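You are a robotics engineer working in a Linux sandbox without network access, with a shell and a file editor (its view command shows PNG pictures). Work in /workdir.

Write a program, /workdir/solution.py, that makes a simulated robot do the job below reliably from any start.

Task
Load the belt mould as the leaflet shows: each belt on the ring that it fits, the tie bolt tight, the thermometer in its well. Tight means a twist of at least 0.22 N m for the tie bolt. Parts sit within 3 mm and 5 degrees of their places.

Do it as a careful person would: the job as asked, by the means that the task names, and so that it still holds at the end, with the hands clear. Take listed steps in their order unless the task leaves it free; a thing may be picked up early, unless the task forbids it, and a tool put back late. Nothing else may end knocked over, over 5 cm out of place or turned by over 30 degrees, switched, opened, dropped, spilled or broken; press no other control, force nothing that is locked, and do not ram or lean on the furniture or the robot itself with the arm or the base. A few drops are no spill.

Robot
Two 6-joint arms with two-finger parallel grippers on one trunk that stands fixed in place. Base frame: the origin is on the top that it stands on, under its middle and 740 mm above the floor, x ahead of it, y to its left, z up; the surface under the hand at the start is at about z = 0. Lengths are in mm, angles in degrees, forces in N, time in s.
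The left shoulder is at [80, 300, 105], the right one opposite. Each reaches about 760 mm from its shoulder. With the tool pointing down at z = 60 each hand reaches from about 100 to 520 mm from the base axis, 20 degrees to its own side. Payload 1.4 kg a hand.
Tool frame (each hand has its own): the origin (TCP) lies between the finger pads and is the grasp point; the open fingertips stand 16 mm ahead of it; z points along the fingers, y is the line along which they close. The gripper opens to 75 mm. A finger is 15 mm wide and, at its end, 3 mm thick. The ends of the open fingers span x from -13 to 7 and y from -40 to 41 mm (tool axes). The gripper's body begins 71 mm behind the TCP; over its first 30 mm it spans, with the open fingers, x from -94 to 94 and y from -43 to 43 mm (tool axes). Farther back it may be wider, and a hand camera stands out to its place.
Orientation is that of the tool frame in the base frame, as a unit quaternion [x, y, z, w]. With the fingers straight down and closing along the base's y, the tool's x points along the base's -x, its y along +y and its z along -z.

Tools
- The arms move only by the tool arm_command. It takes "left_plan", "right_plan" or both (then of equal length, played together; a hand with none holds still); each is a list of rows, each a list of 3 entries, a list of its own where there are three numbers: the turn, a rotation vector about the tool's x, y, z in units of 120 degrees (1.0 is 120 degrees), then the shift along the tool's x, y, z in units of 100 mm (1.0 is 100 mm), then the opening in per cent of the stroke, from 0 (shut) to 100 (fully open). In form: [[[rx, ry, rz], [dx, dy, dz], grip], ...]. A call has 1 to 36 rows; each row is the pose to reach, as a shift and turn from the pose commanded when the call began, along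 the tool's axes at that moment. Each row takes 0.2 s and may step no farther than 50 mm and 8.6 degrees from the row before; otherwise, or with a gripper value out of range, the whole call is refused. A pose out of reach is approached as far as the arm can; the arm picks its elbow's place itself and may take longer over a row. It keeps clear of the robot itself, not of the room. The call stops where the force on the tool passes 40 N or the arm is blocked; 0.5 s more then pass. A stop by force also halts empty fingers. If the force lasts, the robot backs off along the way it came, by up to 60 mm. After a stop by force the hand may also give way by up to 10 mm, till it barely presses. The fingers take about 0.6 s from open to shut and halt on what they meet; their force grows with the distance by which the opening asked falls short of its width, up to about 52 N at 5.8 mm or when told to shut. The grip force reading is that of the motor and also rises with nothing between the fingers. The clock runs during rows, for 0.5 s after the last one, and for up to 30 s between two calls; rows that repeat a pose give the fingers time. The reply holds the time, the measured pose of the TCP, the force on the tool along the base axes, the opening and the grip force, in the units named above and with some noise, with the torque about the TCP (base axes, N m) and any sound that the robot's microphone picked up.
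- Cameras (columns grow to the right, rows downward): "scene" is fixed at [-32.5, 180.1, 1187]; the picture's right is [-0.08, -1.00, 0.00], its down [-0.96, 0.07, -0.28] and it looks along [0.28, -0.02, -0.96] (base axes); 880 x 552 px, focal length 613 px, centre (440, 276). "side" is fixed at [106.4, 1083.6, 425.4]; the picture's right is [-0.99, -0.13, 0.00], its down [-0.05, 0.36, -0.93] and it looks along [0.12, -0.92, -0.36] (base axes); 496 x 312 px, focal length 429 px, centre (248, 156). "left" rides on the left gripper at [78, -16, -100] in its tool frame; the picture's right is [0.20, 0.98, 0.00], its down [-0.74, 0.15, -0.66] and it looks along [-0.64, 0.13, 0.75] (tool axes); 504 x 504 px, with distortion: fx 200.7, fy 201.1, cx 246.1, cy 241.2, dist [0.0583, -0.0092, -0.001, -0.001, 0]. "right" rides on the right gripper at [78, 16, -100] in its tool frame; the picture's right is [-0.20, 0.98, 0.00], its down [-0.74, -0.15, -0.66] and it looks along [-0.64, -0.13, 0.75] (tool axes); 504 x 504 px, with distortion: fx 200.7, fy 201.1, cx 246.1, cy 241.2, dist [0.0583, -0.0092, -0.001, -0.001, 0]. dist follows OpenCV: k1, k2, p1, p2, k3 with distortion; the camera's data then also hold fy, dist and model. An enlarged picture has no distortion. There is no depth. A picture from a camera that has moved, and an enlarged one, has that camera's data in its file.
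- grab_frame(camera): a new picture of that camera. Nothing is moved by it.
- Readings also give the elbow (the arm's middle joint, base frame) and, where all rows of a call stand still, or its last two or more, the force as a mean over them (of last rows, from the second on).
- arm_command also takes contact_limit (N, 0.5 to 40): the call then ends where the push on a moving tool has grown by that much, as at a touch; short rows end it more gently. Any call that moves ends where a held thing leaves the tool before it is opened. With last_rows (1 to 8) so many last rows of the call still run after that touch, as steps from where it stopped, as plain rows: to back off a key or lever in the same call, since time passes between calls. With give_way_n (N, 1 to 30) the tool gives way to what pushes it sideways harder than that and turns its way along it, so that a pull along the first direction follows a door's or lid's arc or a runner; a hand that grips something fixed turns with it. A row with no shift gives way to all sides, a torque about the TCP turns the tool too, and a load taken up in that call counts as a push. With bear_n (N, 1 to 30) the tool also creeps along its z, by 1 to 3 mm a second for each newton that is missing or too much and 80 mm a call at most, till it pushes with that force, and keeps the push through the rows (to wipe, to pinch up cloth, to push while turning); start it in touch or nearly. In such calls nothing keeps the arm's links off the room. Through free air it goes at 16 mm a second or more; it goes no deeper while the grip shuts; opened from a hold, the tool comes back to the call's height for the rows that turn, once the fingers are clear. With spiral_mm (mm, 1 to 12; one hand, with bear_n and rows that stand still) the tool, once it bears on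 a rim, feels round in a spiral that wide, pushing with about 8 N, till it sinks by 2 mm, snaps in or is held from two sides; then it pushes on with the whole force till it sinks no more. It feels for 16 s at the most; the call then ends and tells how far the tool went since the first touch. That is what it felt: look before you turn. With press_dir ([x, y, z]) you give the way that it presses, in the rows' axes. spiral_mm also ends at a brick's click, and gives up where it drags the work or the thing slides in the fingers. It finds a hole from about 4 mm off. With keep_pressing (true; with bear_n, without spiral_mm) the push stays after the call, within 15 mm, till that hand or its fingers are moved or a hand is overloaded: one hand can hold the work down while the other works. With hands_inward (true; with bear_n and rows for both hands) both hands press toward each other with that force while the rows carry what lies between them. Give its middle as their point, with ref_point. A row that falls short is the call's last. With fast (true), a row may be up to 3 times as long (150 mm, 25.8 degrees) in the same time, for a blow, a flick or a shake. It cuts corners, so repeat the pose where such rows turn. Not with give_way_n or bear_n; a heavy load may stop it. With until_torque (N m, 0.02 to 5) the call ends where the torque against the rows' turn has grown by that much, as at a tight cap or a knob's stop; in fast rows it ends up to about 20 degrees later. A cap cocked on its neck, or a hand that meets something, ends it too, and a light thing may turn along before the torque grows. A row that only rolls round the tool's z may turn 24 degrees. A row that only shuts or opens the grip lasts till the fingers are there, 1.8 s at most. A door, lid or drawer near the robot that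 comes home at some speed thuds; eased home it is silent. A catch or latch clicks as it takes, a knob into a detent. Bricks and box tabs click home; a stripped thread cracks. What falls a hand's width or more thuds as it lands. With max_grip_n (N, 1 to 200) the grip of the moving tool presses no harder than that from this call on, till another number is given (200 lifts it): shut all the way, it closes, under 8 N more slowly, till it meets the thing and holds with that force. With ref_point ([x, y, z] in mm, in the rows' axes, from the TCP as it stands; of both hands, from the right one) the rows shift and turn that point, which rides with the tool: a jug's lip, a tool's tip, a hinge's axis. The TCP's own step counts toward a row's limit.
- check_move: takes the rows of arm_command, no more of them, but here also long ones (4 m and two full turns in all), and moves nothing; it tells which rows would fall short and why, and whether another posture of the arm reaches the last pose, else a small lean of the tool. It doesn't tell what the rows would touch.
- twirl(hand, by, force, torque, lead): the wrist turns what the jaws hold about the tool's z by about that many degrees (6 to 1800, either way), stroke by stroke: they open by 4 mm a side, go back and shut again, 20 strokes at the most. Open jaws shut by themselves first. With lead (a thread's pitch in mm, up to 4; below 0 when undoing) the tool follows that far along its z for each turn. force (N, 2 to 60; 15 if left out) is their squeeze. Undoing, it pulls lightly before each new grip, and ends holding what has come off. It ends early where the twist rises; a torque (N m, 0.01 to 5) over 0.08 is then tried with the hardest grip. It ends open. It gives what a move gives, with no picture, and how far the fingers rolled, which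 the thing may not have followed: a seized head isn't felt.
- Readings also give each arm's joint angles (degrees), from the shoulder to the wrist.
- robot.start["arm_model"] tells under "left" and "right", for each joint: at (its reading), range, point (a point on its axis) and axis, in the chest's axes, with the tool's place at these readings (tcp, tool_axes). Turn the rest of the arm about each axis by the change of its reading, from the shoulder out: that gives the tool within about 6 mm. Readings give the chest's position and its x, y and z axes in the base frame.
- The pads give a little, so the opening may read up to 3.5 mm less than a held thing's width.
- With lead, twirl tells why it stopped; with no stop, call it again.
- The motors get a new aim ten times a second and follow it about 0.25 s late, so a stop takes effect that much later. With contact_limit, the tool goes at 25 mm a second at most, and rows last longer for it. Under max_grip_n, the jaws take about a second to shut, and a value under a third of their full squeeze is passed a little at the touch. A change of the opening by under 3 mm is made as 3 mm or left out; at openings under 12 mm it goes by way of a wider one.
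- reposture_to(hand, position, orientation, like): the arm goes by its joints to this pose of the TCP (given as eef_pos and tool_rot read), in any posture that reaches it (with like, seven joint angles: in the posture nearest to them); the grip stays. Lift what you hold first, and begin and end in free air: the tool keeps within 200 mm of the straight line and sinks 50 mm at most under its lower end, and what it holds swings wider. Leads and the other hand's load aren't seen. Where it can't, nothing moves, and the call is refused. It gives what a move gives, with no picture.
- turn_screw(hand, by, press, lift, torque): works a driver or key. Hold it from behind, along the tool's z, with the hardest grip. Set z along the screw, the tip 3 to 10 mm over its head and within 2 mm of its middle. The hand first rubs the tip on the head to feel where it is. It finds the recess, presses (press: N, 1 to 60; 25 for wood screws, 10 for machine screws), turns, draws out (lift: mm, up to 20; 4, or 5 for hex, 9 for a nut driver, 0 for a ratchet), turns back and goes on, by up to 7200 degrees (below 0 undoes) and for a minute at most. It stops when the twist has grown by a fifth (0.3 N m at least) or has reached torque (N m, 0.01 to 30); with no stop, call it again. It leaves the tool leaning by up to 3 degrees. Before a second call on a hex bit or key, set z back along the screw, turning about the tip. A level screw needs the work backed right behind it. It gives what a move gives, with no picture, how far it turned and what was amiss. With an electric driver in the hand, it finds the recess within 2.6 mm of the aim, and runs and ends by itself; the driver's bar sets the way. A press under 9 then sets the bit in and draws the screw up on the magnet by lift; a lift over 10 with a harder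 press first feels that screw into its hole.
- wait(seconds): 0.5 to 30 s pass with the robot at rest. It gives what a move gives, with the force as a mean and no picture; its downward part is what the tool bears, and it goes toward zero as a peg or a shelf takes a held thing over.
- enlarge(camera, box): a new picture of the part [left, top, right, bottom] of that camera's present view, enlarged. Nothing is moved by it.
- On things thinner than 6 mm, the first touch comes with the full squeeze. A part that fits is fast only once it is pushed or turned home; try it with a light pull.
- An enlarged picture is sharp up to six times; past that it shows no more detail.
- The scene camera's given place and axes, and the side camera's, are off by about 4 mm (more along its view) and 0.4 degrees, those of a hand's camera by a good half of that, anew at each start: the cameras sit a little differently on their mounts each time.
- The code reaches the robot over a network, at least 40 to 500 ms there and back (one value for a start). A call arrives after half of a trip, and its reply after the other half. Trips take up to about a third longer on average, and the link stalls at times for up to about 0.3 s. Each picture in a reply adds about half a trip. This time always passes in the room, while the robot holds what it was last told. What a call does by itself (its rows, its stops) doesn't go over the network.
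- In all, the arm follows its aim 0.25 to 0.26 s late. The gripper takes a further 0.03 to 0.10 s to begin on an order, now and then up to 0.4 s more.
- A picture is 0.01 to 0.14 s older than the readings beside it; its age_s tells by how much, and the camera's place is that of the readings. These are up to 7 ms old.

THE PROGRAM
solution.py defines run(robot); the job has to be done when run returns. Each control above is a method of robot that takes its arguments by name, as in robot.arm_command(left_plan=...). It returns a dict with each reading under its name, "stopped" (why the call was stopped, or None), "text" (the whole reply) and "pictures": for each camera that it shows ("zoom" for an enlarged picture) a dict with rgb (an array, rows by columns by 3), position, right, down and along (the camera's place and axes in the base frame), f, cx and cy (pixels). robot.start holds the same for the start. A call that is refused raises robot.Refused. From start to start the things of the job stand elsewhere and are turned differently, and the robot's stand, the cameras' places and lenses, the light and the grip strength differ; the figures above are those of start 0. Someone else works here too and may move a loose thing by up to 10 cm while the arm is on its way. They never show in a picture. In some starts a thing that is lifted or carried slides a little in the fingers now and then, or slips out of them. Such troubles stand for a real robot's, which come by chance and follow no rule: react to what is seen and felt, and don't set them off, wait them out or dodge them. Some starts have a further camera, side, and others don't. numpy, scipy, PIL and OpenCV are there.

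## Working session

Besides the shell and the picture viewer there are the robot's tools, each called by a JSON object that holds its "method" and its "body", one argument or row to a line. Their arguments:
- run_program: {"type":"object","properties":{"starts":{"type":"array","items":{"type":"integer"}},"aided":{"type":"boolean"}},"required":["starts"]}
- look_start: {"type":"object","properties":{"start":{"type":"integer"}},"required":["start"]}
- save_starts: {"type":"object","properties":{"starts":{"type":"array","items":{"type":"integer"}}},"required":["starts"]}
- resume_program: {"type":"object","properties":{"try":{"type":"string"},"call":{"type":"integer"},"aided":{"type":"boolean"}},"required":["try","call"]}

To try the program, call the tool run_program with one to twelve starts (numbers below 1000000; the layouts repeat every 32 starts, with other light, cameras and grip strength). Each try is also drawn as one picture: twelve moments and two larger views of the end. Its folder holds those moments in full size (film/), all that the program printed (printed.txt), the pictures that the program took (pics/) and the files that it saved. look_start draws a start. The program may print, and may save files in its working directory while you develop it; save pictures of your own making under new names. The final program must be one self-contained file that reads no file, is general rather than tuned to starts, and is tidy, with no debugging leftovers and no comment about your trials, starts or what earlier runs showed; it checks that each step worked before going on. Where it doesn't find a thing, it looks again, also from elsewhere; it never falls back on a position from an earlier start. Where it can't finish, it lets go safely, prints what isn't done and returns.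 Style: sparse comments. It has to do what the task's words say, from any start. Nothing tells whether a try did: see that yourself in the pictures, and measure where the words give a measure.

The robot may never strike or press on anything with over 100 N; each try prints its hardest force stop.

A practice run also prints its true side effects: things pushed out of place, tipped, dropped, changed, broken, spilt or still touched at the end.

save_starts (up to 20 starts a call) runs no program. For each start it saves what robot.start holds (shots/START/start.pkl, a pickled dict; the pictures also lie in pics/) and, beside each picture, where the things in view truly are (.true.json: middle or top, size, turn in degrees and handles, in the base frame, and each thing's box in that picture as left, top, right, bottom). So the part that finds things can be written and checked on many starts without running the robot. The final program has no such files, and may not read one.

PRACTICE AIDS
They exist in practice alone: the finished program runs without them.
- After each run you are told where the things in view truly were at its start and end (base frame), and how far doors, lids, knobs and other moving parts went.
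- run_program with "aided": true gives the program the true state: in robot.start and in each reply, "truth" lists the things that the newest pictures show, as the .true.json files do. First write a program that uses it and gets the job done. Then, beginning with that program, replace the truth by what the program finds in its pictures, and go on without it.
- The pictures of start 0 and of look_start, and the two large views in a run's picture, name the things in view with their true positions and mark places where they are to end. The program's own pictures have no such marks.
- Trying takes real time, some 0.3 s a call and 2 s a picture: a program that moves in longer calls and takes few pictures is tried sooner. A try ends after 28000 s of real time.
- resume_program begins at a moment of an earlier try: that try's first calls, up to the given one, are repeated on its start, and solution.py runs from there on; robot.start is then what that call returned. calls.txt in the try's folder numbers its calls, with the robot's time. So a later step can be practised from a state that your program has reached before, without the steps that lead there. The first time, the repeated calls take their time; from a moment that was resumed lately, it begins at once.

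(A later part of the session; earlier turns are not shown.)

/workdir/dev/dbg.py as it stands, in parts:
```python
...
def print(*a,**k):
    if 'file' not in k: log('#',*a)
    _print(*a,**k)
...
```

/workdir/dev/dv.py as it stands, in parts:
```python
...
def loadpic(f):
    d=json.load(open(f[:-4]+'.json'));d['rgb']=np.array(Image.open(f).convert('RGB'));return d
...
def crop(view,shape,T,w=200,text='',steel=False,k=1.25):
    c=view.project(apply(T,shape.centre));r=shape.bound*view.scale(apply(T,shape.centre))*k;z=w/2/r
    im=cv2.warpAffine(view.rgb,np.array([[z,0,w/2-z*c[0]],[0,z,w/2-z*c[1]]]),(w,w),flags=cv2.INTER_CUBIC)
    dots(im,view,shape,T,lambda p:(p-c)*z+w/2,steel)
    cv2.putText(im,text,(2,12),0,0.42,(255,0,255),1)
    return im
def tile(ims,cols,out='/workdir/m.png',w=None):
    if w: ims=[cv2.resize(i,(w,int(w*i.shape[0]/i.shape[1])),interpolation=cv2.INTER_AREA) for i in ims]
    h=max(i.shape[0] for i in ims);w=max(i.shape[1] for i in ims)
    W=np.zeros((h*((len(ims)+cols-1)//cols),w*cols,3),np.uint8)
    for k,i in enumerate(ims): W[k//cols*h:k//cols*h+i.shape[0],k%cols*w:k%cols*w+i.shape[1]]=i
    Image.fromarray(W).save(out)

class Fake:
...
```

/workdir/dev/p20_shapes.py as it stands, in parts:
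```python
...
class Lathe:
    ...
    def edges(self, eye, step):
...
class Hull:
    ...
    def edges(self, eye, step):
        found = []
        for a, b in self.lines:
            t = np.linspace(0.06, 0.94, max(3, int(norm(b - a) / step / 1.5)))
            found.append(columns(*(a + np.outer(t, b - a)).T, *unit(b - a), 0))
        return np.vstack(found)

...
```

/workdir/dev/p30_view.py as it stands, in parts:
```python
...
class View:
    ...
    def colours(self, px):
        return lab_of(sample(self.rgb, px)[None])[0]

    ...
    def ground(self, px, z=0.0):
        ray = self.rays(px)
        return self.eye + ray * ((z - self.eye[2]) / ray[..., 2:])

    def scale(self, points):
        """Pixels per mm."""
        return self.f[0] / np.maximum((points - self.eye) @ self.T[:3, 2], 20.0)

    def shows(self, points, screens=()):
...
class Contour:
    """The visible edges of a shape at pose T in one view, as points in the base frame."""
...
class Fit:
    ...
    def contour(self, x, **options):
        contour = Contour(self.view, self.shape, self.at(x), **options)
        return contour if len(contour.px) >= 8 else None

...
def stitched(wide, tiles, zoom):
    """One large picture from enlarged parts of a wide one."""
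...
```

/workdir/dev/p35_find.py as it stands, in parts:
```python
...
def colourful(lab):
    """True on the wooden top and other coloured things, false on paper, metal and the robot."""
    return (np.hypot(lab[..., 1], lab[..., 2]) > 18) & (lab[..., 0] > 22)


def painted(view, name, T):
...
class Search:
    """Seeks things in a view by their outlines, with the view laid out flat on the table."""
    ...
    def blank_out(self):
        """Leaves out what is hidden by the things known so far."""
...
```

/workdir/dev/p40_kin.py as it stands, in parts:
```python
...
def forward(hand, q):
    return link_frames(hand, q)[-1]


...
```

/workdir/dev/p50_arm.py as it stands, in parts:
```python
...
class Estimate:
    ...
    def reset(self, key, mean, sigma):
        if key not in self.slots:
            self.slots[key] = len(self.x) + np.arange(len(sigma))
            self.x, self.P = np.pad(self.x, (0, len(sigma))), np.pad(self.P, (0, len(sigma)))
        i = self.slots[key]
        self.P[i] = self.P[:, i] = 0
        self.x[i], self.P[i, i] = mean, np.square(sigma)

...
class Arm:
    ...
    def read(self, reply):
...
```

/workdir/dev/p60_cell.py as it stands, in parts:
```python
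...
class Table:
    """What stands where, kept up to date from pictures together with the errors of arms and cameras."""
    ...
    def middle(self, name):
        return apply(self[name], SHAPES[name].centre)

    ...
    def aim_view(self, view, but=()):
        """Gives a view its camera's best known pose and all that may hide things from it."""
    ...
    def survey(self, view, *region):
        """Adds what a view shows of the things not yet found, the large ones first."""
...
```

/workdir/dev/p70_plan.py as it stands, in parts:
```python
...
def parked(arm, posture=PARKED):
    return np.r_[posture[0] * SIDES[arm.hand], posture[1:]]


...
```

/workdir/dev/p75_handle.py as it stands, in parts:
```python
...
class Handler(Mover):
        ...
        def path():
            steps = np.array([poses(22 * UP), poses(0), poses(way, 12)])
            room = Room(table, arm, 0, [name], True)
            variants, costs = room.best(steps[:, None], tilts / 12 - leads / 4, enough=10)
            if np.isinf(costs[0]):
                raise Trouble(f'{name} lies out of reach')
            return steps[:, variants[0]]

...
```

{"method": "run_program", "body": {
  "starts": [206,208,210,215,216,219,220,221,222,217,193,197]
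}}

```text
start 206: the program ran to its end; ended at 1308 s after 454 calls; force stops 0; side effects: none; picture: runs/045_start206/film.png
truly, at the start (base frame, mm): largest mould ring middle [637.0, 539.0, 13.0], turned 23.0 degrees; uncured belt middle [0.0, -188.0, 6.0], turned 73.0 degrees; large mould ring middle [300.0, 343.0, 13.0], turned 34.0 degrees; uncured belt middle [234.0, -56.0, 6.0], turned 166.0 degrees; medium mould ring middle [209.0, 391.0, 13.0], turned -124.0 degrees; uncured belt middle [176.0, -141.0, 6.0], turned 169.0 degrees; small mould ring middle [405.0, 439.0, 13.0], turned -22.0 degrees; uncured belt middle [183.0, 165.0, 6.0], turned 15.0 degrees; smallest mould ring middle [544.0, 372.0, 13.0], turned 179.0 degrees; uncured belt middle [131.0, 21.0, 6.0], turned 110.0 degrees; mould cover middle [653.0, 295.0, 10.0], turned 15.0 degrees; thrust collar middle [498.0, 297.0, 8.0], turned -7.0 degrees; dial thermometer middle [197.0, -62.0, 19.0], turned 99.0 degrees; tie bolt middle [386.0, -4.0, 12.0], turned 161.0 degrees; roll of belting middle [170.0, -495.0, 20.0], turned 45.0 degrees; bolt holder middle [230.0, -202.0, 45.0], turned -135.0 degrees
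truly, at the end (base frame, mm): largest mould ring middle [357.0, 138.0, 31.0], turned -27.0 degrees; uncured belt middle [357.0, 137.0, 32.0], turned 67.0 degrees; large mould ring middle [357.0, 138.0, 52.0], turned -7.0 degrees; uncured belt middle [357.0, 138.0, 53.0], turned -154.0 degrees; medium mould ring middle [358.0, 138.0, 73.0], turned 180.0 degrees; uncured belt middle [358.0, 138.0, 74.0], turned -122.0 degrees; small mould ring middle [358.0, 138.0, 94.0], turned -73.0 degrees; uncured belt middle [358.0, 139.0, 95.0], turned 12.0 degrees; smallest mould ring middle [357.0, 138.0, 115.0], turned 139.0 degrees; uncured belt middle [357.0, 138.0, 116.0], turned 161.0 degrees; mould cover middle [357.0, 138.0, 132.0], turned -15.0 degrees; thrust collar middle [357.0, 138.0, 145.0], turned -37.0 degrees; dial thermometer middle [308.0, 90.0, 52.0], turned 102.0 degrees; tie bolt middle [357.0, 138.0, 94.0], turned 75.0 degrees
ring 48 was not where it had been seen
The mould is loaded.

start 208: the program ran to its end; ended at 1393 s after 466 calls; force stops 0; side effects: none; picture: runs/045_start208/film.png
truly, at the start (base frame, mm): largest mould ring middle [298.0, 315.0, 13.0], turned 13.0 degrees; uncured belt middle [279.0, -192.0, 6.0], turned -69.0 degrees; large mould ring middle [443.0, -107.0, 13.0], turned -82.0 degrees; uncured belt middle [133.0, -153.0, 6.0], turned 67.0 degrees; medium mould ring middle [479.0, 369.0, 13.0], turned 62.0 degrees; uncured belt middle [337.0, -279.0, 6.0], turned -35.0 degrees; small mould ring middle [295.0, 177.0, 13.0], turned -164.0 degrees; uncured belt middle [297.0, -498.0, 6.0], turned 119.0 degrees; smallest mould ring middle [455.0, 136.0, 13.0], turned 144.0 degrees;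 uncured belt middle [509.0, -419.0, 6.0], turned 177.0 degrees; mould cover middle [90.0, 146.0, 10.0], turned 176.0 degrees; thrust collar middle [237.0, 389.0, 8.0], turned 97.0 degrees; dial thermometer middle [413.0, -260.0, 31.0], turned 169.0 degrees; tie bolt middle [527.0, -290.0, 18.0], turned -74.0 degrees; bolt holder middle [442.0, -277.0, 45.0], turned -96.0 degrees; mould base middle [305.0, 0.0, 24.0], turned -90.0 degrees
truly, at the end (base frame, mm): largest mould ring middle [305.0, 0.0, 31.0], turned -36.0 degrees; uncured belt middle [304.0, 0.0, 32.0], turned -38.0 degrees; large mould ring middle [305.0, -1.0, 52.0], turned -61.0 degrees; uncured belt middle [304.0, 0.0, 53.0], turned 79.0 degrees; medium mould ring middle [305.0, -1.0, 73.0], turned 0.0 degrees; uncured belt middle [305.0, -1.0, 74.0], turned 14.0 degrees; small mould ring middle [305.0, -1.0, 94.0], turned 174.0 degrees; uncured belt middle [305.0, -1.0, 95.0], turned -151.0 degrees; smallest mould ring middle [306.0, -1.0, 115.0], turned 113.0 degrees; uncured belt middle [306.0, -1.0, 116.0], turned -121.0 degrees; mould cover middle [306.0, 0.0, 132.0], turned 106.0 degrees; thrust collar middle [306.0, 0.0, 145.0], turned 7.0 degrees; dial thermometer middle [306.0, -67.0, 52.0], turned -180.0 degrees; tie bolt middle [305.0, 0.0, 94.0], turned -135.0 degrees
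The mould is loaded.

start 210: the program ran to its end; ended at 1920 s after 793 calls; force stops 0; side effects: none; picture: runs/045_start210/film.png
truly, at the start (base frame, mm): largest mould ring middle [303.0, 535.0, 13.0], turned -55.0 degrees; uncured belt middle [39.0, 105.0, 6.0], turned -105.0 degrees; large mould ring middle [336.0, 376.0, 13.0], turned -102.0 degrees; uncured belt middle [141.0, 43.0, 6.0], turned 155.0 degrees; medium mould ring middle [-50.0, 609.0, 13.0], turned -139.0 degrees; uncured belt middle [373.0, 183.0, 6.0], turned 36.0 degrees; small mould ring middle [216.0, 526.0, 13.0], turned -89.0 degrees; uncured belt middle [173.0, 201.0, 6.0], turned 158.0 degrees; smallest mould ring middle [369.0, 669.0, 13.0], turned 152.0 degrees; uncured belt middle [389.0, 98.0, 6.0], turned 170.0 degrees; mould cover middle [7.0, 434.0, 10.0], turned -45.0 degrees; thrust collar middle [342.0, 303.0, 8.0], turned -98.0 degrees; dial thermometer middle [307.0, -4.0, 19.0], turned 179.0 degrees; tie bolt middle [304.0, 130.0, 12.0], turned -157.0 degrees; leaflet middle [527.0, 376.0, 133.0], turned -92.0 degrees; roll of belting middle [520.0, -230.0, 20.0], turned 90.0 degrees
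truly, at the end (base frame, mm): largest mould ring middle [205.0, 350.0, 31.0], turned -65.0 degrees; uncured belt middle [205.0, 350.0, 32.0], turned 25.0 degrees; large mould ring middle [204.0, 350.0, 52.0], turned -83.0 degrees; uncured belt middle [205.0, 350.0, 53.0], turned -107.0 degrees; medium mould ring middle [205.0, 350.0, 73.0], turned 151.0 degrees; uncured belt middle [205.0, 351.0, 74.0], turned 84.0 degrees; small mould ring middle [205.0, 350.0, 94.0], turned -118.0 degrees; uncured belt middle [205.0, 350.0, 95.0], turned -175.0 degrees; smallest mould ring middle [205.0, 350.0, 115.0], turned 132.0 degrees; uncured belt middle [205.0, 350.0, 116.0], turned -128.0 degrees; mould cover middle [205.0, 350.0, 133.0], turned -165.0 degrees; thrust collar middle [206.0, 350.0, 145.0], turned -88.0 degrees; dial thermometer middle [306.0, -5.0, 19.0], turned 179.0 degrees; tie bolt middle [209.0, 25.0, 12.0], turned 171.0 degrees
the grip on bolt failed
bolt does not come over its hole
bolt does not come over its hole
bolt does not come over its hole
bolt does not come over its hole
bolt does not come over its hole
bolt does not come over its hole
bolt does not come over its hole
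bolt does not come over its hole
bolt does not come over its hole
Not done: insert bolt, confirm bolt, tighten bolt, insert thermometer, confirm thermometer

start 215: the program ran to its end; ended at 486 s after 484 calls; force stops 0; side effects: none; picture: runs/045_start215/film.png
truly, at the start (base frame, mm): largest mould ring middle [350.0, 143.0, 13.0], turned -89.0 degrees; uncured belt middle [127.0, -55.0, 6.0], turned -49.0 degrees; large mould ring middle [286.0, 255.0, 13.0], turned 176.0 degrees; uncured belt middle [374.0, -181.0, 6.0], turned -23.0 degrees; medium mould ring middle [299.0, 373.0, 13.0], turned 25.0 degrees; uncured belt middle [456.0, -217.0, 6.0], turned 173.0 degrees; small mould ring middle [556.0, 270.0, 13.0], turned 156.0 degrees; uncured belt middle [261.0, -148.0, 6.0], turned 0.0 degrees; smallest mould ring middle [182.0, 33.0, 13.0], turned -94.0 degrees; uncured belt middle [531.0, -284.0, 6.0], turned 92.0 degrees; mould cover middle [411.0, 402.0, 10.0], turned 101.0 degrees; thrust collar middle [466.0, -3.0, 8.0], turned 174.0 degrees; dial thermometer middle [413.0, -222.0, 12.0], turned -81.0 degrees; tie bolt middle [370.0, -436.0, 12.0], turned -49.0 degrees; bolt holder middle [365.0, -312.0, 45.0], turned -95.0 degrees; mould base middle [305.0, 0.0, 24.0], turned -90.0 degrees
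truly, at the end (base frame, mm): largest mould ring middle [350.0, 143.0, 13.0], turned -89.0 degrees; uncured belt middle [127.0, -55.0, 6.0], turned -49.0 degrees; large mould ring middle [286.0, 255.0, 13.0], turned 176.0 degrees; uncured belt middle [374.0, -181.0, 6.0], turned -23.0 degrees; medium mould ring middle [299.0, 373.0, 13.0], turned 25.0 degrees; uncured belt middle [456.0, -217.0, 6.0], turned 173.0 degrees; small mould ring middle [556.0, 270.0, 13.0], turned 156.0 degrees; uncured belt middle [261.0, -148.0, 6.0], turned 0.0 degrees; smallest mould ring middle [182.0, 33.0, 13.0], turned -94.0 degrees; uncured belt middle [531.0, -284.0, 6.0], turned 92.0 degrees; mould cover middle [411.0, 402.0, 10.0], turned 101.0 degrees; thrust collar middle [466.0, -3.0, 8.0], turned 174.0 degrees; dial thermometer middle [413.0, -222.0, 12.0], turned -81.0 degrees; tie bolt middle [370.0, -436.0, 12.0], turned -49.0 degrees
the mould base is nowhere to be seen
the mould base is nowhere to be seen
the mould base is nowhere to be seen
the mould base is nowhere to be seen
the mould base is nowhere to be seen
the mould base is nowhere to be seen
the mould base is nowhere to be seen
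the mould base is nowhere to be seen
the mould base is nowhere to be seen
the mould base is nowhere to be seen
Not done: stack ring 60, stack belt 60, stack ring 54, stack belt 54, stack ring 48, stack belt 48, stack ring 42, stack belt 42, stack ring 36, stack belt 36, stack cover, stack collar, insert bolt, confirm bolt, tighten bolt, insert thermometer, confirm thermometer

start 216: the program ran to its end; ended at 1311 s after 445 calls; force stops 0; side effects: none; picture: runs/045_start216/film.png
truly, at the start (base frame, mm): largest mould ring middle [271.0, 239.0, 13.0], turned -87.0 degrees; uncured belt middle [172.0, 31.0, 6.0], turned -104.0 degrees; large mould ring middle [410.0, 327.0, 13.0], turned 167.0 degrees; uncured belt middle [469.0, -61.0, 6.0], turned -23.0 degrees; medium mould ring middle [305.0, 326.0, 13.0], turned 123.0 degrees; uncured belt middle [550.0, -271.0, 6.0], turned -52.0 degrees; small mould ring middle [182.0, 188.0, 13.0], turned -77.0 degrees; uncured belt middle [292.0, -182.0, 6.0], turned 46.0 degrees; smallest mould ring middle [483.0, 70.0, 13.0], turned -55.0 degrees; uncured belt middle [196.0, -150.0, 6.0], turned -156.0 degrees; mould cover middle [459.0, 427.0, 10.0], turned 71.0 degrees; thrust collar middle [168.0, 314.0, 8.0], turned 102.0 degrees; dial thermometer middle [235.0, -165.0, 34.0], turned 101.0 degrees; tie bolt middle [199.0, -41.0, 12.0], turned 21.0 degrees; bolt holder middle [455.0, -230.0, 45.0], turned -90.0 degrees; mould base middle [305.0, 100.0, 24.0], turned -90.0 degrees
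truly, at the end (base frame, mm): largest mould ring middle [305.0, 100.0, 31.0], turned -107.0 degrees; uncured belt middle [304.0, 100.0, 32.0], turned -73.0 degrees; large mould ring middle [304.0, 100.0, 52.0], turned 128.0 degrees; uncured belt middle [305.0, 100.0, 53.0], turned -5.0 degrees; medium mould ring middle [304.0, 100.0, 73.0], turned 73.0 degrees; uncured belt middle [304.0, 101.0, 74.0], turned 2.0 degrees; small mould ring middle [304.0, 101.0, 94.0], turned -108.0 degrees; uncured belt middle [305.0, 101.0, 95.0], turned 72.0 degrees; smallest mould ring middle [304.0, 101.0, 115.0], turned -66.0 degrees; uncured belt middle [305.0, 102.0, 116.0], turned -119.0 degrees; mould cover middle [305.0, 101.0, 132.0], turned 11.0 degrees; thrust collar middle [305.0, 101.0, 145.0], turned -119.0 degrees; dial thermometer middle [304.0, 32.0, 52.0], turned 97.0 degrees; tie bolt middle [305.0, 100.0, 94.0], turned -35.0 degrees
The mould is loaded.

start 219: the program ran to its end; ended at 1212 s after 418 calls; force stops 0; side effects: none; picture: runs/045_start219/film.png
truly, at the start (base frame, mm): largest mould ring middle [532.0, 259.0, 13.0], turned -26.0 degrees; uncured belt middle [245.0, 186.0, 6.0], turned 115.0 degrees; large mould ring middle [266.0, 359.0, 13.0], turned -171.0 degrees; uncured belt middle [130.0, -29.0, 6.0], turned 159.0 degrees; medium mould ring middle [504.0, 531.0, 13.0], turned 162.0 degrees; uncured belt middle [204.0, -153.0, 6.0], turned -111.0 degrees; small mould ring middle [604.0, 379.0, 13.0], turned -162.0 degrees; uncured belt middle [337.0, 265.0, 6.0], turned -38.0 degrees; smallest mould ring middle [442.0, 330.0, 13.0], turned 108.0 degrees; uncured belt middle [85.0, 143.0, 6.0],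 turned 32.0 degrees; mould cover middle [535.0, 106.0, 10.0], turned 169.0 degrees; thrust collar middle [412.0, 485.0, 8.0], turned -8.0 degrees; dial thermometer middle [231.0, -211.0, 19.0], turned -150.0 degrees; tie bolt middle [358.0, -47.0, 15.0], turned 21.0 degrees; mould base middle [392.0, 173.0, 24.0], turned -135.0 degrees; roll of belting middle [205.0, -460.0, 20.0], turned 45.0 degrees
truly, at the end (base frame, mm): largest mould ring middle [393.0, 173.0, 31.0], turned -46.0 degrees; uncured belt middle [392.0, 173.0, 32.0], turned 134.0 degrees; large mould ring middle [393.0, 173.0, 52.0], turned 149.0 degrees; uncured belt middle [393.0, 173.0, 53.0], turned -149.0 degrees; medium mould ring middle [393.0, 173.0, 73.0], turned 111.0 degrees; uncured belt middle [394.0, 174.0, 74.0], turned -66.0 degrees; small mould ring middle [394.0, 173.0, 94.0], turned 167.0 degrees; uncured belt middle [393.0, 174.0, 95.0], turned -59.0 degrees; smallest mould ring middle [394.0, 173.0, 115.0], turned 86.0 degrees; uncured belt middle [394.0, 174.0, 116.0], turned 58.0 degrees; mould cover middle [393.0, 173.0, 132.0], turned 158.0 degrees; thrust collar middle [394.0, 174.0, 145.0], turned -59.0 degrees; dial thermometer middle [345.0, 126.0, 52.0], turned 11.0 degrees; tie bolt middle [393.0, 173.0, 94.0], turned -152.0 degrees
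The mould is loaded.

start 220: the program ran to its end; ended at 1389 s after 495 calls; force stops 0; side effects: none; picture: runs/045_start220/film.png
truly, at the start (base frame, mm): largest mould ring middle [467.0, 273.0, 13.0], turned -133.0 degrees; uncured belt middle [465.0, -187.0, 6.0], turned 36.0 degrees; large mould ring middle [241.0, 268.0, 13.0], turned 63.0 degrees; uncured belt middle [456.0, -440.0, 6.0], turned -10.0 degrees; medium mould ring middle [427.0, 401.0, 13.0], turned 75.0 degrees; uncured belt middle [213.0, -471.0, 6.0], turned -110.0 degrees; small mould ring middle [310.0, 362.0, 13.0], turned -73.0 degrees; uncured belt middle [331.0, -172.0, 6.0], turned 1.0 degrees; smallest mould ring middle [197.0, -55.0, 13.0], turned 149.0 degrees; uncured belt middle [415.0, 18.0, 6.0], turned 151.0 degrees; mould cover middle [514.0, 4.0, 10.0], turned 91.0 degrees; thrust collar middle [346.0, 185.0, 8.0], turned 140.0 degrees; dial thermometer middle [571.0, -212.0, 34.0], turned -70.0 degrees; tie bolt middle [462.0, -386.0, 17.0], turned 122.0 degrees; bolt holder middle [455.0, -330.0, 45.0], turned -90.0 degrees; mould base middle [305.0, 0.0, 24.0], turned -90.0 degrees
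truly, at the end (base frame, mm): largest mould ring middle [305.0, 0.0, 31.0], turned 177.0 degrees; uncured belt middle [305.0, 0.0, 32.0], turned 72.0 degrees; large mould ring middle [305.0, 1.0, 52.0], turned 0.0 degrees; uncured belt middle [305.0, 1.0, 53.0], turned 57.0 degrees; medium mould ring middle [304.0, 1.0, 73.0], turned 24.0 degrees; uncured belt middle [304.0, 1.0, 74.0], turned -8.0 degrees; small mould ring middle [304.0, 1.0, 94.0], turned -133.0 degrees; uncured belt middle [305.0, 1.0, 95.0], turned 35.0 degrees; smallest mould ring middle [305.0, 0.0, 115.0], turned 137.0 degrees; uncured belt middle [305.0, 1.0, 116.0], turned 162.0 degrees; mould cover middle [305.0, 0.0, 132.0], turned 71.0 degrees; thrust collar middle [304.0, 0.0, 145.0], turned 109.0 degrees; dial thermometer middle [304.0, -67.0, 52.0], turned 83.0 degrees; tie bolt middle [305.0, 0.0, 94.0], turned -133.0 degrees
ring 48 was not where it had been seen
right arm: stopped in row 6 (right hand): the held thing left the tool; the commanded pose is now the measured one
bolt has slipped out of the hand
The mould is loaded.

start 221: the program ran to its end; ended at 1554 s after 547 calls; force stops 0; side effects: none; picture: runs/045_start221/film.png
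truly, at the start (base frame, mm): largest mould ring middle [95.0, 125.0, 13.0], turned 171.0 degrees; uncured belt middle [539.0, -354.0, 6.0], turned -109.0 degrees; large mould ring middle [423.0, 74.0, 13.0], turned 28.0 degrees; uncured belt middle [237.0, -428.0, 6.0], turned 35.0 degrees; medium mould ring middle [462.0, 196.0, 13.0], turned 133.0 degrees; uncured belt middle [439.0, -157.0, 6.0], turned 111.0 degrees; small mould ring middle [233.0, 184.0, 13.0], turned -105.0 degrees; uncured belt middle [174.0, -15.0, 6.0], turned -73.0 degrees; smallest mould ring middle [378.0, 358.0, 13.0], turned -98.0 degrees; uncured belt middle [323.0, -228.0, 6.0], turned 53.0 degrees; mould cover middle [441.0, 283.0, 10.0], turned -21.0 degrees; thrust collar middle [303.0, 250.0, 8.0], turned -63.0 degrees; dial thermometer middle [347.0, -192.0, 34.0], turned -162.0 degrees; tie bolt middle [418.0, -56.0, 12.0], turned -26.0 degrees; bolt holder middle [455.0, -330.0, 45.0], turned -90.0 degrees; mould base middle [305.0, 0.0, 24.0], turned -90.0 degrees
truly, at the end (base frame, mm): largest mould ring middle [305.0, -1.0, 31.0], turned 170.0 degrees; uncured belt middle [304.0, -1.0, 32.0], turned -52.0 degrees; large mould ring middle [305.0, -1.0, 52.0], turned 9.0 degrees; uncured belt middle [305.0, -2.0, 53.0], turned 116.0 degrees; medium mould ring middle [305.0, -1.0, 73.0], turned 102.0 degrees; uncured belt middle [305.0, -1.0, 74.0], turned 141.0 degrees; small mould ring middle [305.0, -1.0, 94.0], turned -125.0 degrees; uncured belt middle [305.0, -2.0, 95.0], turned -54.0 degrees; smallest mould ring middle [305.0, -1.0, 115.0], turned -160.0 degrees; uncured belt middle [304.0, -1.0, 116.0], turned 89.0 degrees; mould cover middle [305.0, -1.0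, 132.0], turned -72.0 degrees; thrust collar middle [304.0, -1.0, 145.0], turned -104.0 degrees; dial thermometer middle [305.0, -68.0, 52.0], turned 66.0 degrees; tie bolt middle [305.0, -1.0, 94.0], turned -54.0 degrees
belt 36 is not seen in the hand
The mould is loaded.

start 222: the program ran to its end; ended at 1530 s after 469 calls; force stops 0; side effects: none; picture: runs/045_start222/film.png
truly, at the start (base frame, mm): largest mould ring middle [405.0, 388.0, 13.0], turned -83.0 degrees; uncured belt middle [404.0, -79.0, 6.0], turned 9.0 degrees; large mould ring middle [225.0, 535.0, 13.0], turned -12.0 degrees; uncured belt middle [448.0, 4.0, 6.0], turned 105.0 degrees; medium mould ring middle [172.0, 286.0, 13.0], turned 88.0 degrees; uncured belt middle [144.0, -38.0, 6.0], turned 93.0 degrees; small mould ring middle [298.0, -44.0, 13.0], turned 28.0 degrees; uncured belt middle [289.0, -143.0, 6.0], turned -97.0 degrees; smallest mould ring middle [350.0, 302.0, 13.0], turned -67.0 degrees; uncured belt middle [302.0, -370.0, 6.0], turned -38.0 degrees; mould cover middle [237.0, 245.0, 10.0], turned -73.0 degrees; thrust collar middle [385.0, 227.0, 8.0], turned 32.0 degrees; dial thermometer middle [323.0, -332.0, 34.0], turned 110.0 degrees; tie bolt middle [467.0, -310.0, 12.0], turned 163.0 degrees; bolt holder middle [416.0, -225.0, 45.0], turned -73.0 degrees; mould base middle [305.0, 100.0, 24.0], turned -90.0 degrees
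truly, at the end (base frame, mm): largest mould ring middle [305.0, 100.0, 31.0], turned -132.0 degrees; uncured belt middle [306.0, 100.0, 32.0], turned 28.0 degrees; large mould ring middle [306.0, 100.0, 52.0], turned -103.0 degrees; uncured belt middle [306.0, 100.0, 53.0], turned 128.0 degrees; medium mould ring middle [306.0, 100.0, 73.0], turned 38.0 degrees; uncured belt middle [305.0, 100.0, 74.0], turned 123.0 degrees; small mould ring middle [305.0, 100.0, 94.0], turned 49.0 degrees; uncured belt middle [305.0, 101.0, 95.0], turned -73.0 degrees; smallest mould ring middle [305.0, 100.0, 115.0], turned -107.0 degrees; uncured belt middle [305.0, 100.0, 116.0], turned 42.0 degrees; mould cover middle [305.0, 100.0, 132.0], turned -123.0 degrees; thrust collar middle [305.0, 99.0, 145.0], turned 1.0 degrees; dial thermometer middle [305.0, 33.0, 52.0], turned 130.0 degrees; tie bolt middle [305.0, 100.0, 94.0], turned -89.0 degrees
The mould is loaded.

start 217: the program ran to its end; ended at 1817 s after 597 calls; force stops 0; side effects: none; picture: runs/045_start217/film.png
truly, at the start (base frame, mm): largest mould ring middle [348.0, 377.0, 13.0], turned -59.0 degrees; uncured belt middle [252.0, 161.0, 6.0], turned -156.0 degrees; large mould ring middle [615.0, 499.0, 13.0], turned 122.0 degrees; uncured belt middle [379.0, -279.0, 6.0], turned 120.0 degrees; medium mould ring middle [508.0, 323.0, 13.0], turned -64.0 degrees; uncured belt middle [473.0, -210.0, 6.0], turned 79.0 degrees; small mould ring middle [518.0, 149.0, 13.0], turned -176.0 degrees; uncured belt middle [121.0, -1.0, 6.0], turned -30.0 degrees; smallest mould ring middle [823.0, 298.0, 13.0], turned 26.0 degrees; uncured belt middle [188.0, -31.0, 6.0], turned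 -143.0 degrees; mould cover middle [698.0, 274.0, 10.0], turned 136.0 degrees; thrust collar middle [609.0, 170.0, 8.0], turned -61.0 degrees; dial thermometer middle [288.0, -18.0, 34.0], turned 114.0 degrees; tie bolt middle [371.0, -238.0, 12.0], turned 97.0 degrees; mould base middle [428.0, 209.0, 24.0], turned -135.0 degrees; bolt holder middle [301.0, -131.0, 45.0], turned -135.0 degrees
truly, at the end (base frame, mm): largest mould ring middle [428.0, 209.0, 31.0], turned -89.0 degrees; uncured belt middle [428.0, 209.0, 32.0], turned -135.0 degrees; large mould ring middle [428.0, 209.0, 52.0], turned 82.0 degrees; uncured belt middle [427.0, 209.0, 53.0], turned -100.0 degrees; medium mould ring middle [428.0, 210.0, 73.0], turned -88.0 degrees; uncured belt middle [427.0, 209.0, 74.0], turned 121.0 degrees; small mould ring middle [428.0, 210.0, 94.0], turned -178.0 degrees; uncured belt middle [428.0, 210.0, 95.0], turned 29.0 degrees; smallest mould ring middle [428.0, 209.0, 115.0], turned 10.0 degrees; uncured belt middle [428.0, 209.0, 116.0], turned -99.0 degrees; mould cover middle [428.0, 209.0, 132.0], turned 119.0 degrees; thrust collar middle [427.0, 209.0, 145.0], turned -82.0 degrees; dial thermometer middle [379.0, 160.0, 52.0], turned 156.0 degrees; tie bolt middle [428.0, 209.0, 94.0], turned 130.0 degrees
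left arm: stopped in row 5 (left hand): the held thing left the tool; the commanded pose is now the measured one
cover has slipped out of the hand
belt 54 was not where it had been seen
right arm cannot reach
right arm cannot bring belt 54 to its place
The mould is loaded.

start 193: the program ran to its end; ended at 1553 s after 516 calls; force stops 0; side effects: none; picture: runs/045_start193/film.png
truly, at the start (base frame, mm): largest mould ring middle [119.0, -4.0, 13.0], turned 142.0 degrees; uncured belt middle [516.0, -229.0, 6.0], turned -44.0 degrees; large mould ring middle [436.0, -5.0, 13.0], turned -72.0 degrees; uncured belt middle [182.0, -209.0, 6.0], turned -152.0 degrees; medium mould ring middle [201.0, 74.0, 13.0], turned -67.0 degrees; uncured belt middle [627.0, -342.0, 6.0], turned 178.0 degrees; small mould ring middle [283.0, -287.0, 13.0], turned -63.0 degrees; uncured belt middle [593.0, -143.0, 6.0], turned 36.0 degrees; smallest mould ring middle [192.0, -93.0, 13.0], turned -158.0 degrees; uncured belt middle [342.0, -393.0, 6.0], turned -3.0 degrees; mould cover middle [242.0, 262.0, 10.0], turned -71.0 degrees; thrust collar middle [319.0, 152.0, 8.0], turned 70.0 degrees; dial thermometer middle [493.0, -182.0, 34.0], turned 106.0 degrees; tie bolt middle [544.0, -386.0, 12.0], turned 122.0 degrees; mould base middle [357.0, -138.0, 24.0], turned -45.0 degrees; medium box of flat belts middle [223.0, 506.0, 50.0], turned -42.0 degrees
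truly, at the end (base frame, mm): largest mould ring middle [358.0, -138.0, 31.0], turned 92.0 degrees; uncured belt middle [358.0, -138.0, 32.0], turned -24.0 degrees; large mould ring middle [358.0, -138.0, 52.0], turned -82.0 degrees; uncured belt middle [358.0, -138.0, 53.0], turned -131.0 degrees; medium mould ring middle [358.0, -138.0, 73.0], turned -107.0 degrees; uncured belt middle [358.0, -138.0, 74.0], turned -149.0 degrees; small mould ring middle [357.0, -138.0, 94.0], turned -33.0 degrees; uncured belt middle [358.0, -138.0, 95.0], turned 43.0 degrees; smallest mould ring middle [357.0, -138.0, 115.0], turned 144.0 degrees; uncured belt middle [358.0, -138.0, 116.0], turned 48.0 degrees; mould cover middle [357.0, -138.0, 132.0], turned -111.0 degrees; thrust collar middle [357.0, -138.0, 145.0], turned 41.0 degrees; dial thermometer middle [406.0, -186.0, 52.0], turned -87.0 degrees; tie bolt middle [357.0, -138.0, 94.0], turned 64.0 degrees; medium box of flat belts middle [223.0, 506.0, 50.0], turned -42.0 degrees
ring 36 was not where it had been seen
The mould is loaded.

start 197: the program ran to its end; ended at 1328 s after 444 calls; force stops 0; side effects: none; picture: runs/045_start197/film.png
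truly, at the start (base frame, mm): largest mould ring middle [451.0, 320.0, 13.0], turned 113.0 degrees; uncured belt middle [95.0, -55.0, 6.0], turned 85.0 degrees; large mould ring middle [369.0, 212.0, 13.0], turned -162.0 degrees; uncured belt middle [406.0, -15.0, 6.0], turned 16.0 degrees; medium mould ring middle [338.0, 378.0, 13.0], turned 45.0 degrees; uncured belt middle [280.0, -329.0, 6.0], turned -105.0 degrees; small mould ring middle [97.0, 114.0, 13.0], turned 102.0 degrees; uncured belt middle [370.0, -428.0, 6.0], turned -33.0 degrees; smallest mould ring middle [137.0, 180.0, 13.0], turned -174.0 degrees; uncured belt middle [385.0, -132.0, 6.0], turned 101.0 degrees; mould cover middle [169.0, 319.0, 10.0], turned -98.0 degrees; thrust collar middle [206.0, 224.0, 8.0], turned 75.0 degrees; dial thermometer middle [216.0, -503.0, 19.0], turned 28.0 degrees; tie bolt middle [358.0, -221.0, 12.0], turned -94.0 degrees; bolt holder middle [431.0, -297.0, 45.0], turned -61.0 degrees; mould base middle [255.0, 50.0, 24.0], turned -90.0 degrees
truly, at the end (base frame, mm): largest mould ring middle [256.0, 50.0, 31.0], turned 63.0 degrees; uncured belt middle [256.0, 50.0, 32.0], turned 74.0 degrees; large mould ring middle [256.0, 50.0, 52.0], turned 168.0 degrees; uncured belt middle [256.0, 50.0, 53.0], turned -18.0 degrees; medium mould ring middle [256.0, 50.0, 73.0], turned -25.0 degrees; uncured belt middle [256.0, 50.0, 74.0], turned -38.0 degrees; small mould ring middle [255.0, 50.0, 94.0], turned 112.0 degrees; uncured belt middle [256.0, 49.0, 95.0], turned 46.0 degrees; smallest mould ring middle [255.0, 50.0, 115.0], turned 157.0 degrees; uncured belt middle [255.0, 50.0, 116.0], turned 133.0 degrees; mould cover middle [254.0, 50.0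, 132.0], turned 32.0 degrees; thrust collar middle [255.0, 50.0, 145.0], turned 56.0 degrees; dial thermometer middle [256.0, -18.0, 52.0], turned 81.0 degrees; tie bolt middle [255.0, 50.0, 94.0], turned -81.0 degrees
belt 54 was not where it had been seen
The mould is loaded.
```

```bash
cd /workdir; ./lg 045_start215 'see .* OK|checkpoint|settle' | head -20; ls runs/045_start215 | head -20; python -c "
from PIL import Image
import glob
f=sorted(glob.glob('runs/045_start215/s*.jpg'))[0];im=Image.open(f);print(im.size);im.resize((1320,828)).save('m.png')"
```

```text
c2 >> look_from_above ['base', 'leaflet', 'ring 60', 'belt 60', 'ring 54', 'belt 54', 'ring 48', 'belt 48', 'ring 42', 'belt 42', 'ring 36', 'belt 36', 'cover', 'collar', 'bolt', 'therm
c14 survey scene 57s missing ['base', 'leaflet', 'belt 54', 'belt 48']
c26 survey scene 2s [] missing ['base', 'leaflet', 'belt 54', 'belt 48']
c38 survey scene 2s [] missing ['base', 'leaflet', 'belt 54', 'belt 48']
c50 survey scene 3s [] missing ['base', 'leaflet', 'belt 54', 'belt 48']
c50 # the mould base is nowhere to be seen
c50 >> recover the mould base is nowhere to be seen 1
c50 >> look_from_above ['base', 'leaflet', 'ring 60', 'belt 60', 'ring 54', 'belt 54', 'ring 48', 'belt 48', 'ring 42', 'belt 42', 'ring 36', 'belt 36', 'cover', 'collar', 'bolt', 'ther
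c62 survey scene 2s [] missing ['base', 'leaflet', 'belt 54', 'belt 48']
c74 survey scene 5s [] missing ['base', 'leaflet', 'belt 54', 'belt 48']
c86 survey scene 3s [] missing ['base', 'leaflet', 'belt 54', 'belt 48']
c98 survey scene 3s [] missing ['base', 'leaflet', 'belt 54', 'belt 48']
c98 # the mould base is nowhere to be seen
c98 >> recover the mould base is nowhere to be seen 2
c98 >> look_from_above ['base', 'leaflet', 'ring 60', 'belt 60', 'ring 54', 'belt 54', 'ring 48', 'belt 48', 'ring 42', 'belt 42', 'ring 36', 'belt 36', 'cover', 'collar', 'bolt', 'ther
c110 survey scene 3s [] missing ['base', 'leaflet', 'belt 54', 'belt 48']
c122 survey scene 2s [] missing ['base', 'leaflet', 'belt 54', 'belt 48']
c134 survey scene 4s [] missing ['base', 'leaflet', 'belt 54', 'belt 48']
c146 survey scene 3s [] missing ['base', 'leaflet', 'belt 54', 'belt 48']
c146 # the mould base is nowhere to be seen
calls.txt
film
film.png
log.txt
pics
printed.txt
s014.jpg
s026.jpg
s038.jpg
s050.jpg
s062.jpg
s074.jpg
s086.jpg
s098.jpg
s110.jpg
s122.jpg
s134.jpg
s146.jpg
s158.jpg
s170.jpg
(2112, 1324)
```

View /workdir/m.png

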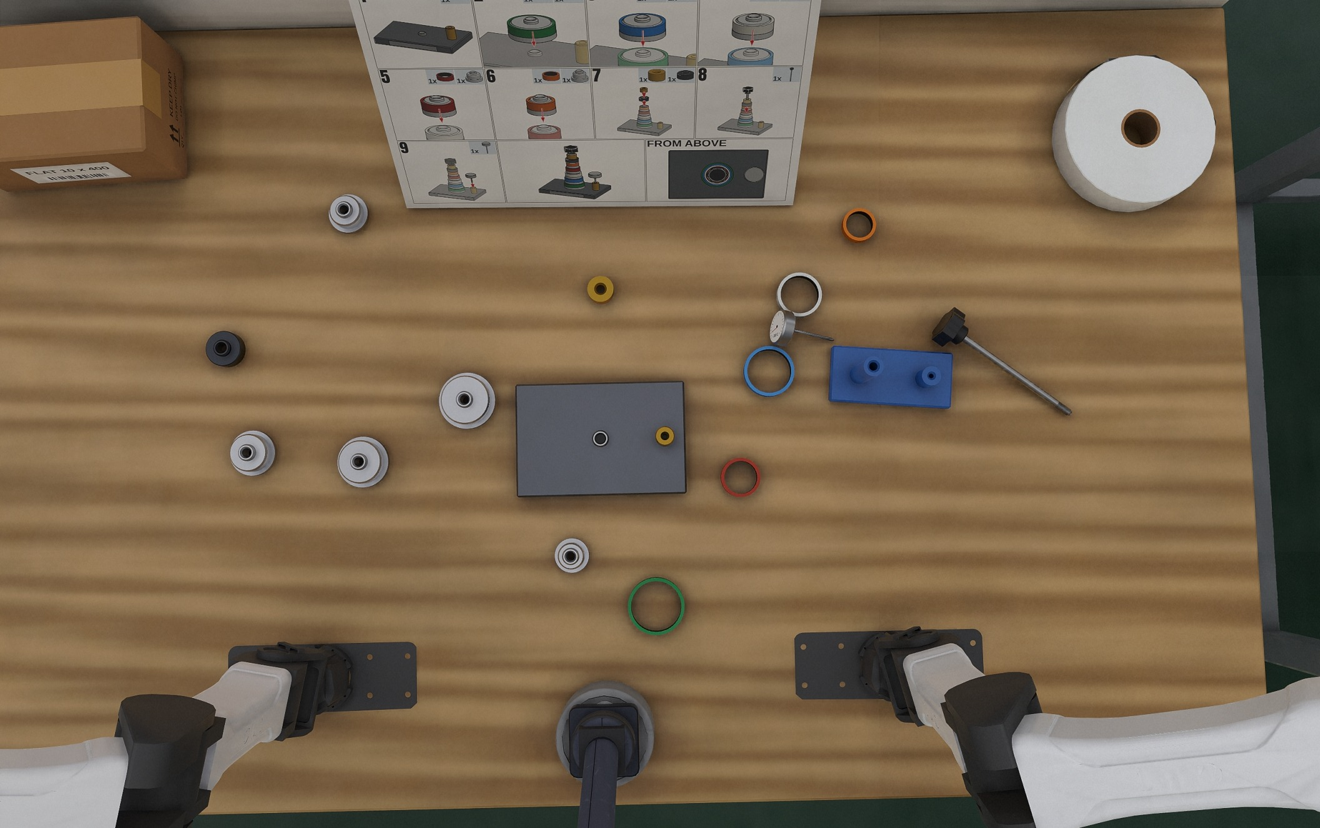

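```bash
cd /workdir && ls runs/045_start215/pics | head -20; cat > dev/t91.py <<'E'
exec(open('/workdir/dev/dv.py').read())
run=sys.argv[1];start=int(run.split('start')[1])
fs=sorted(glob.glob(f'/workdir/runs/{run}/pics/*.png'));fs=[f for f in fs if int(os.path.basename(f)[:3])>0][:10]
pics=[loadpic(f) for f in fs]
for p in pics:
    for k in ('position','right','down','along'): p[k]=np.array(p[k])
fake=Fake(start);fake.start['pictures']['scene']=pics[0]
t=Table(fake)
for a in t.arms.values(): a.q=parked(a);a.told=a.sent=forward(a.hand,a.q)
view=t.view('scene',stitched(pics[0],pics[1:],2.4))
_c=Search.candidates
def cand(self,name,allowed):
    r=list(_c(self,name,allowed));print(name,[(round(float(s),2),T[:2,3].round()) for s,T in r][:6]);return r
Search.candidates=cand
t.survey(view)
print({n:t.middle(n).round() for n in t.things})
E
python dev/t91.py 045_start215
```

```text
000_left.json
000_left.png
000_right.json
000_right.png
000_scene.json
000_scene.png
000_side.json
000_side.png
007_scene.json
007_scene.png
008_zoom.json
008_zoom.png
009_zoom.json
009_zoom.png
010_zoom.json
010_zoom.png
011_zoom.json
011_zoom.png
012_zoom.json
012_zoom.png
base [(0.55, array([303.,   2.])), (0.4, array([303.,   2.])), (0.48, array([303.,   2.])), (0.52, array([304.,   2.])), (0.43, array([304.,   2.])), (0.36, array([303.,   2.]))]
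holder [(0.45, array([ 363., -309.])), (0.45, array([ 363., -309.])), (0.42, array([ 363., -310.])), (0.31, array([ 363., -310.])), (0.32, array([ 363., -310.])), (0.31, array([ 363., -309.]))]
roll [(0.63, array([ 618., -576.])), (0.62, array([ 618., -576.]))]
ring 60 [(0.69, array([351., 145.])), (0.69, array([351., 145.])), (0.53, array([288., 255.]))]
belt 60 [(0.66, array([127., -54.])), (0.66, array([127., -54.])), (0.27, array([351., 146.]))]
ring 54 [(0.85, array([287., 257.])), (0.35, array([352., 148.])), (0.33, array([352., 148.]))]
belt 54 [(0.54, array([ 375., -181.])), (0.26, array([127., -54.])), (0.23, array([126., -54.]))]
ring 48 [(0.89, array([299., 375.])), (0.54, array([557., 272.])), (0.33, array([285., 259.]))]
belt 48 [(0.51, array([ 458., -216.])), (0.44, array([299., 374.])), (0.19, array([351., 146.]))]
ring 42 [(0.89, array([558., 272.])), (0.51, array([180.,  35.])), (0.29, array([298., 375.]))]
belt 42 [(0.82, array([ 262., -147.])), (0.29, array([557., 271.])), (0.22, array([297., 377.]))]
ring 36 [(0.7, array([183.,  35.])), (0.36, array([558., 270.])), (0.2, array([299., 375.]))]
belt 36 [(0.85, array([ 533., -284.])), (0.35, array([183.,  35.])), (0.23, array([561., 271.]))]
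cover [(0.57, array([183.,  35.])), (0.8, array([412., 406.])), (0.19, array([ 587., -131.]))]
collar [(0.78, array([468.,  -1.])), (0.24, array([182.,  37.])), (0.14, array([ 590., -132.]))]
bolt [(0.62, array([ 322., -504.])), (0.65, array([ 324., -505.])), (0.51, array([ 317., -505.])), (0.41, array([ 311., -517.])), (0.14, array([604., 445.])), (0.08, array([601., 451.]))]
thermometer [(0.03, array([ 458., -213.])), (0.53, array([ 408., -254.])), (0.4, array([ 405., -250.])), (0.13, array([ 30., 302.])), (0.12, array([ 29., 304.])), (0.17, array([  5., -18.]))]
{'roll': array([ 623., -581.,   20.]), 'ring 48': array([299., 375.,  13.]), 'ring 42': array([558., 272.,  13.]), 'belt 36': array([ 533., -284.,    6.]), 'ring 54': array([287., 257.,  13.]), 'belt 42': array([ 262., -147.,    6.]), 'cover': array([412., 405.,  10.]), 'collar': array([468.,  -2.,   8.]), 'ring 36': array([183.,  34.,  13.]), 'ring 60': array([351., 144.,  13.]), 'belt 60': array([128., -54.,   6.]), 'bolt': array([ 373., -436.,   12.]), 'thermometer': array([ 415., -222.,   12.])}
```

```bash
cd /workdir && cat >> dev/t91.py <<'E'
t.things.clear();t.estimate.reset('scene',0,np.ones(6));t.aim_view(view)
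s=Search(view);s.blank_out();ims=[]
_m=merit
def merit(name,fit):
    m=_m(name,fit);v=fit.view;contour=Contour(v,fit.shape,fit.T,most=150)
    aside = contour.normals * (1.5 + 3 * v.scale(fit.T[:3, 3]) + contour.radii)[:, None]
    px = np.vstack([contour.px + aside, contour.px - aside]);around = px[v.shows(v.ground(px,-1.0), [(fit.shape, fit.T)])]
    lab=v.colours(around)
    if m>0.42: print('  ',name,'m %.2f sup %.2f sh %.2f table %.2f'%(m,fit.support,fit.share,colourful(lab).mean()),painted(v,name,fit.T),np.percentile(np.hypot(lab[:,1],lab[:,2]),[10,50,90]),'floor',v.edges.floor);ims.append(crop(view,fit.shape,fit.T,330,name,k=1.1))
    return m
for n in ('base','holder','belt 54','belt 48','belt 60'): list(_c(s,n,t.free_for))
tile([ims[i] for i in (0,4,-5,-4,-3,-1)],3)
E
python dev/t91.py 045_start215 | tail -16
```

```text
collar [(0.78, array([468.,  -1.])), (0.24, array([182.,  37.])), (0.14, array([ 590., -132.]))]
bolt [(0.62, array([ 322., -504.])), (0.65, array([ 324., -505.])), (0.51, array([ 317., -505.])), (0.41, array([ 311., -517.])), (0.14, array([604., 445.])), (0.08, array([601., 451.]))]
thermometer [(0.03, array([ 458., -213.])), (0.53, array([ 408., -254.])), (0.4, array([ 405., -250.])), (0.13, array([ 30., 302.])), (0.12, array([ 29., 304.])), (0.17, array([  5., -18.]))]
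{'roll': array([ 623., -581.,   20.]), 'ring 48': array([299., 375.,  13.]), 'ring 42': array([558., 272.,  13.]), 'belt 36': array([ 533., -284.,    6.]), 'ring 54': array([287., 257.,  13.]), 'belt 42': array([ 262., -147.,    6.]), 'cover': array([412., 405.,  10.]), 'collar': array([468.,  -2.,   8.]), 'ring 36': array([183.,  34.,  13.]), 'ring 60': array([351., 144.,  13.]), 'belt 60': array([128., -54.,   6.]), 'bolt': array([ 373., -436.,   12.]), 'thermometer': array([ 415., -222.,   12.])}
   base m 0.55 sup 0.90 sh 1.00 table 0.25 True [14.19 16.51 19.12] floor 0.8228084444999695
   base m 0.48 sup 0.78 sh 1.00 table 0.24 True [14.41 16.54 18.85] floor 0.8228084444999695
   base m 0.52 sup 0.81 sh 1.00 table 0.28 True [14.01 16.67 19.43] floor 0.8283176422119141
   base m 0.43 sup 0.65 sh 1.00 table 0.31 True [13.83 16.49 19.37] floor 0.8283176422119141
   holder m 0.45 sup 0.62 sh 1.00 table 0.41 True [15.06 17.39 20.18] floor 1.0052483081817627
   holder m 0.45 sup 0.62 sh 1.00 table 0.43 True [14.89 17.48 20.18] floor 1.0052483081817627
   holder m 0.42 sup 0.60 sh 1.00 table 0.39 True [14.05 16.96 20.29] floor 1.0052483081817627
   belt 54 m 0.56 sup 0.92 sh 1.00 table 0.24 True [ 7.24 14.27 19.35] floor 1.2308261394500732
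   belt 48 m 0.44 sup 0.62 sh 1.00 table 0.40 True [ 2.3  15.21 20.77] floor 1.0028693675994873
   belt 48 m 0.50 sup 0.81 sh 1.00 table 0.25 True [ 5.32 14.01 20.56] floor 1.280890941619873
   belt 60 m 0.66 sup 0.93 sh 1.00 table 0.40 True [13.84 16.75 20.57] floor 1.031312108039856
   belt 60 m 0.68 sup 0.96 sh 1.00 table 0.39 True [13.71 16.75 20.53] floor 1.031312108039856
```

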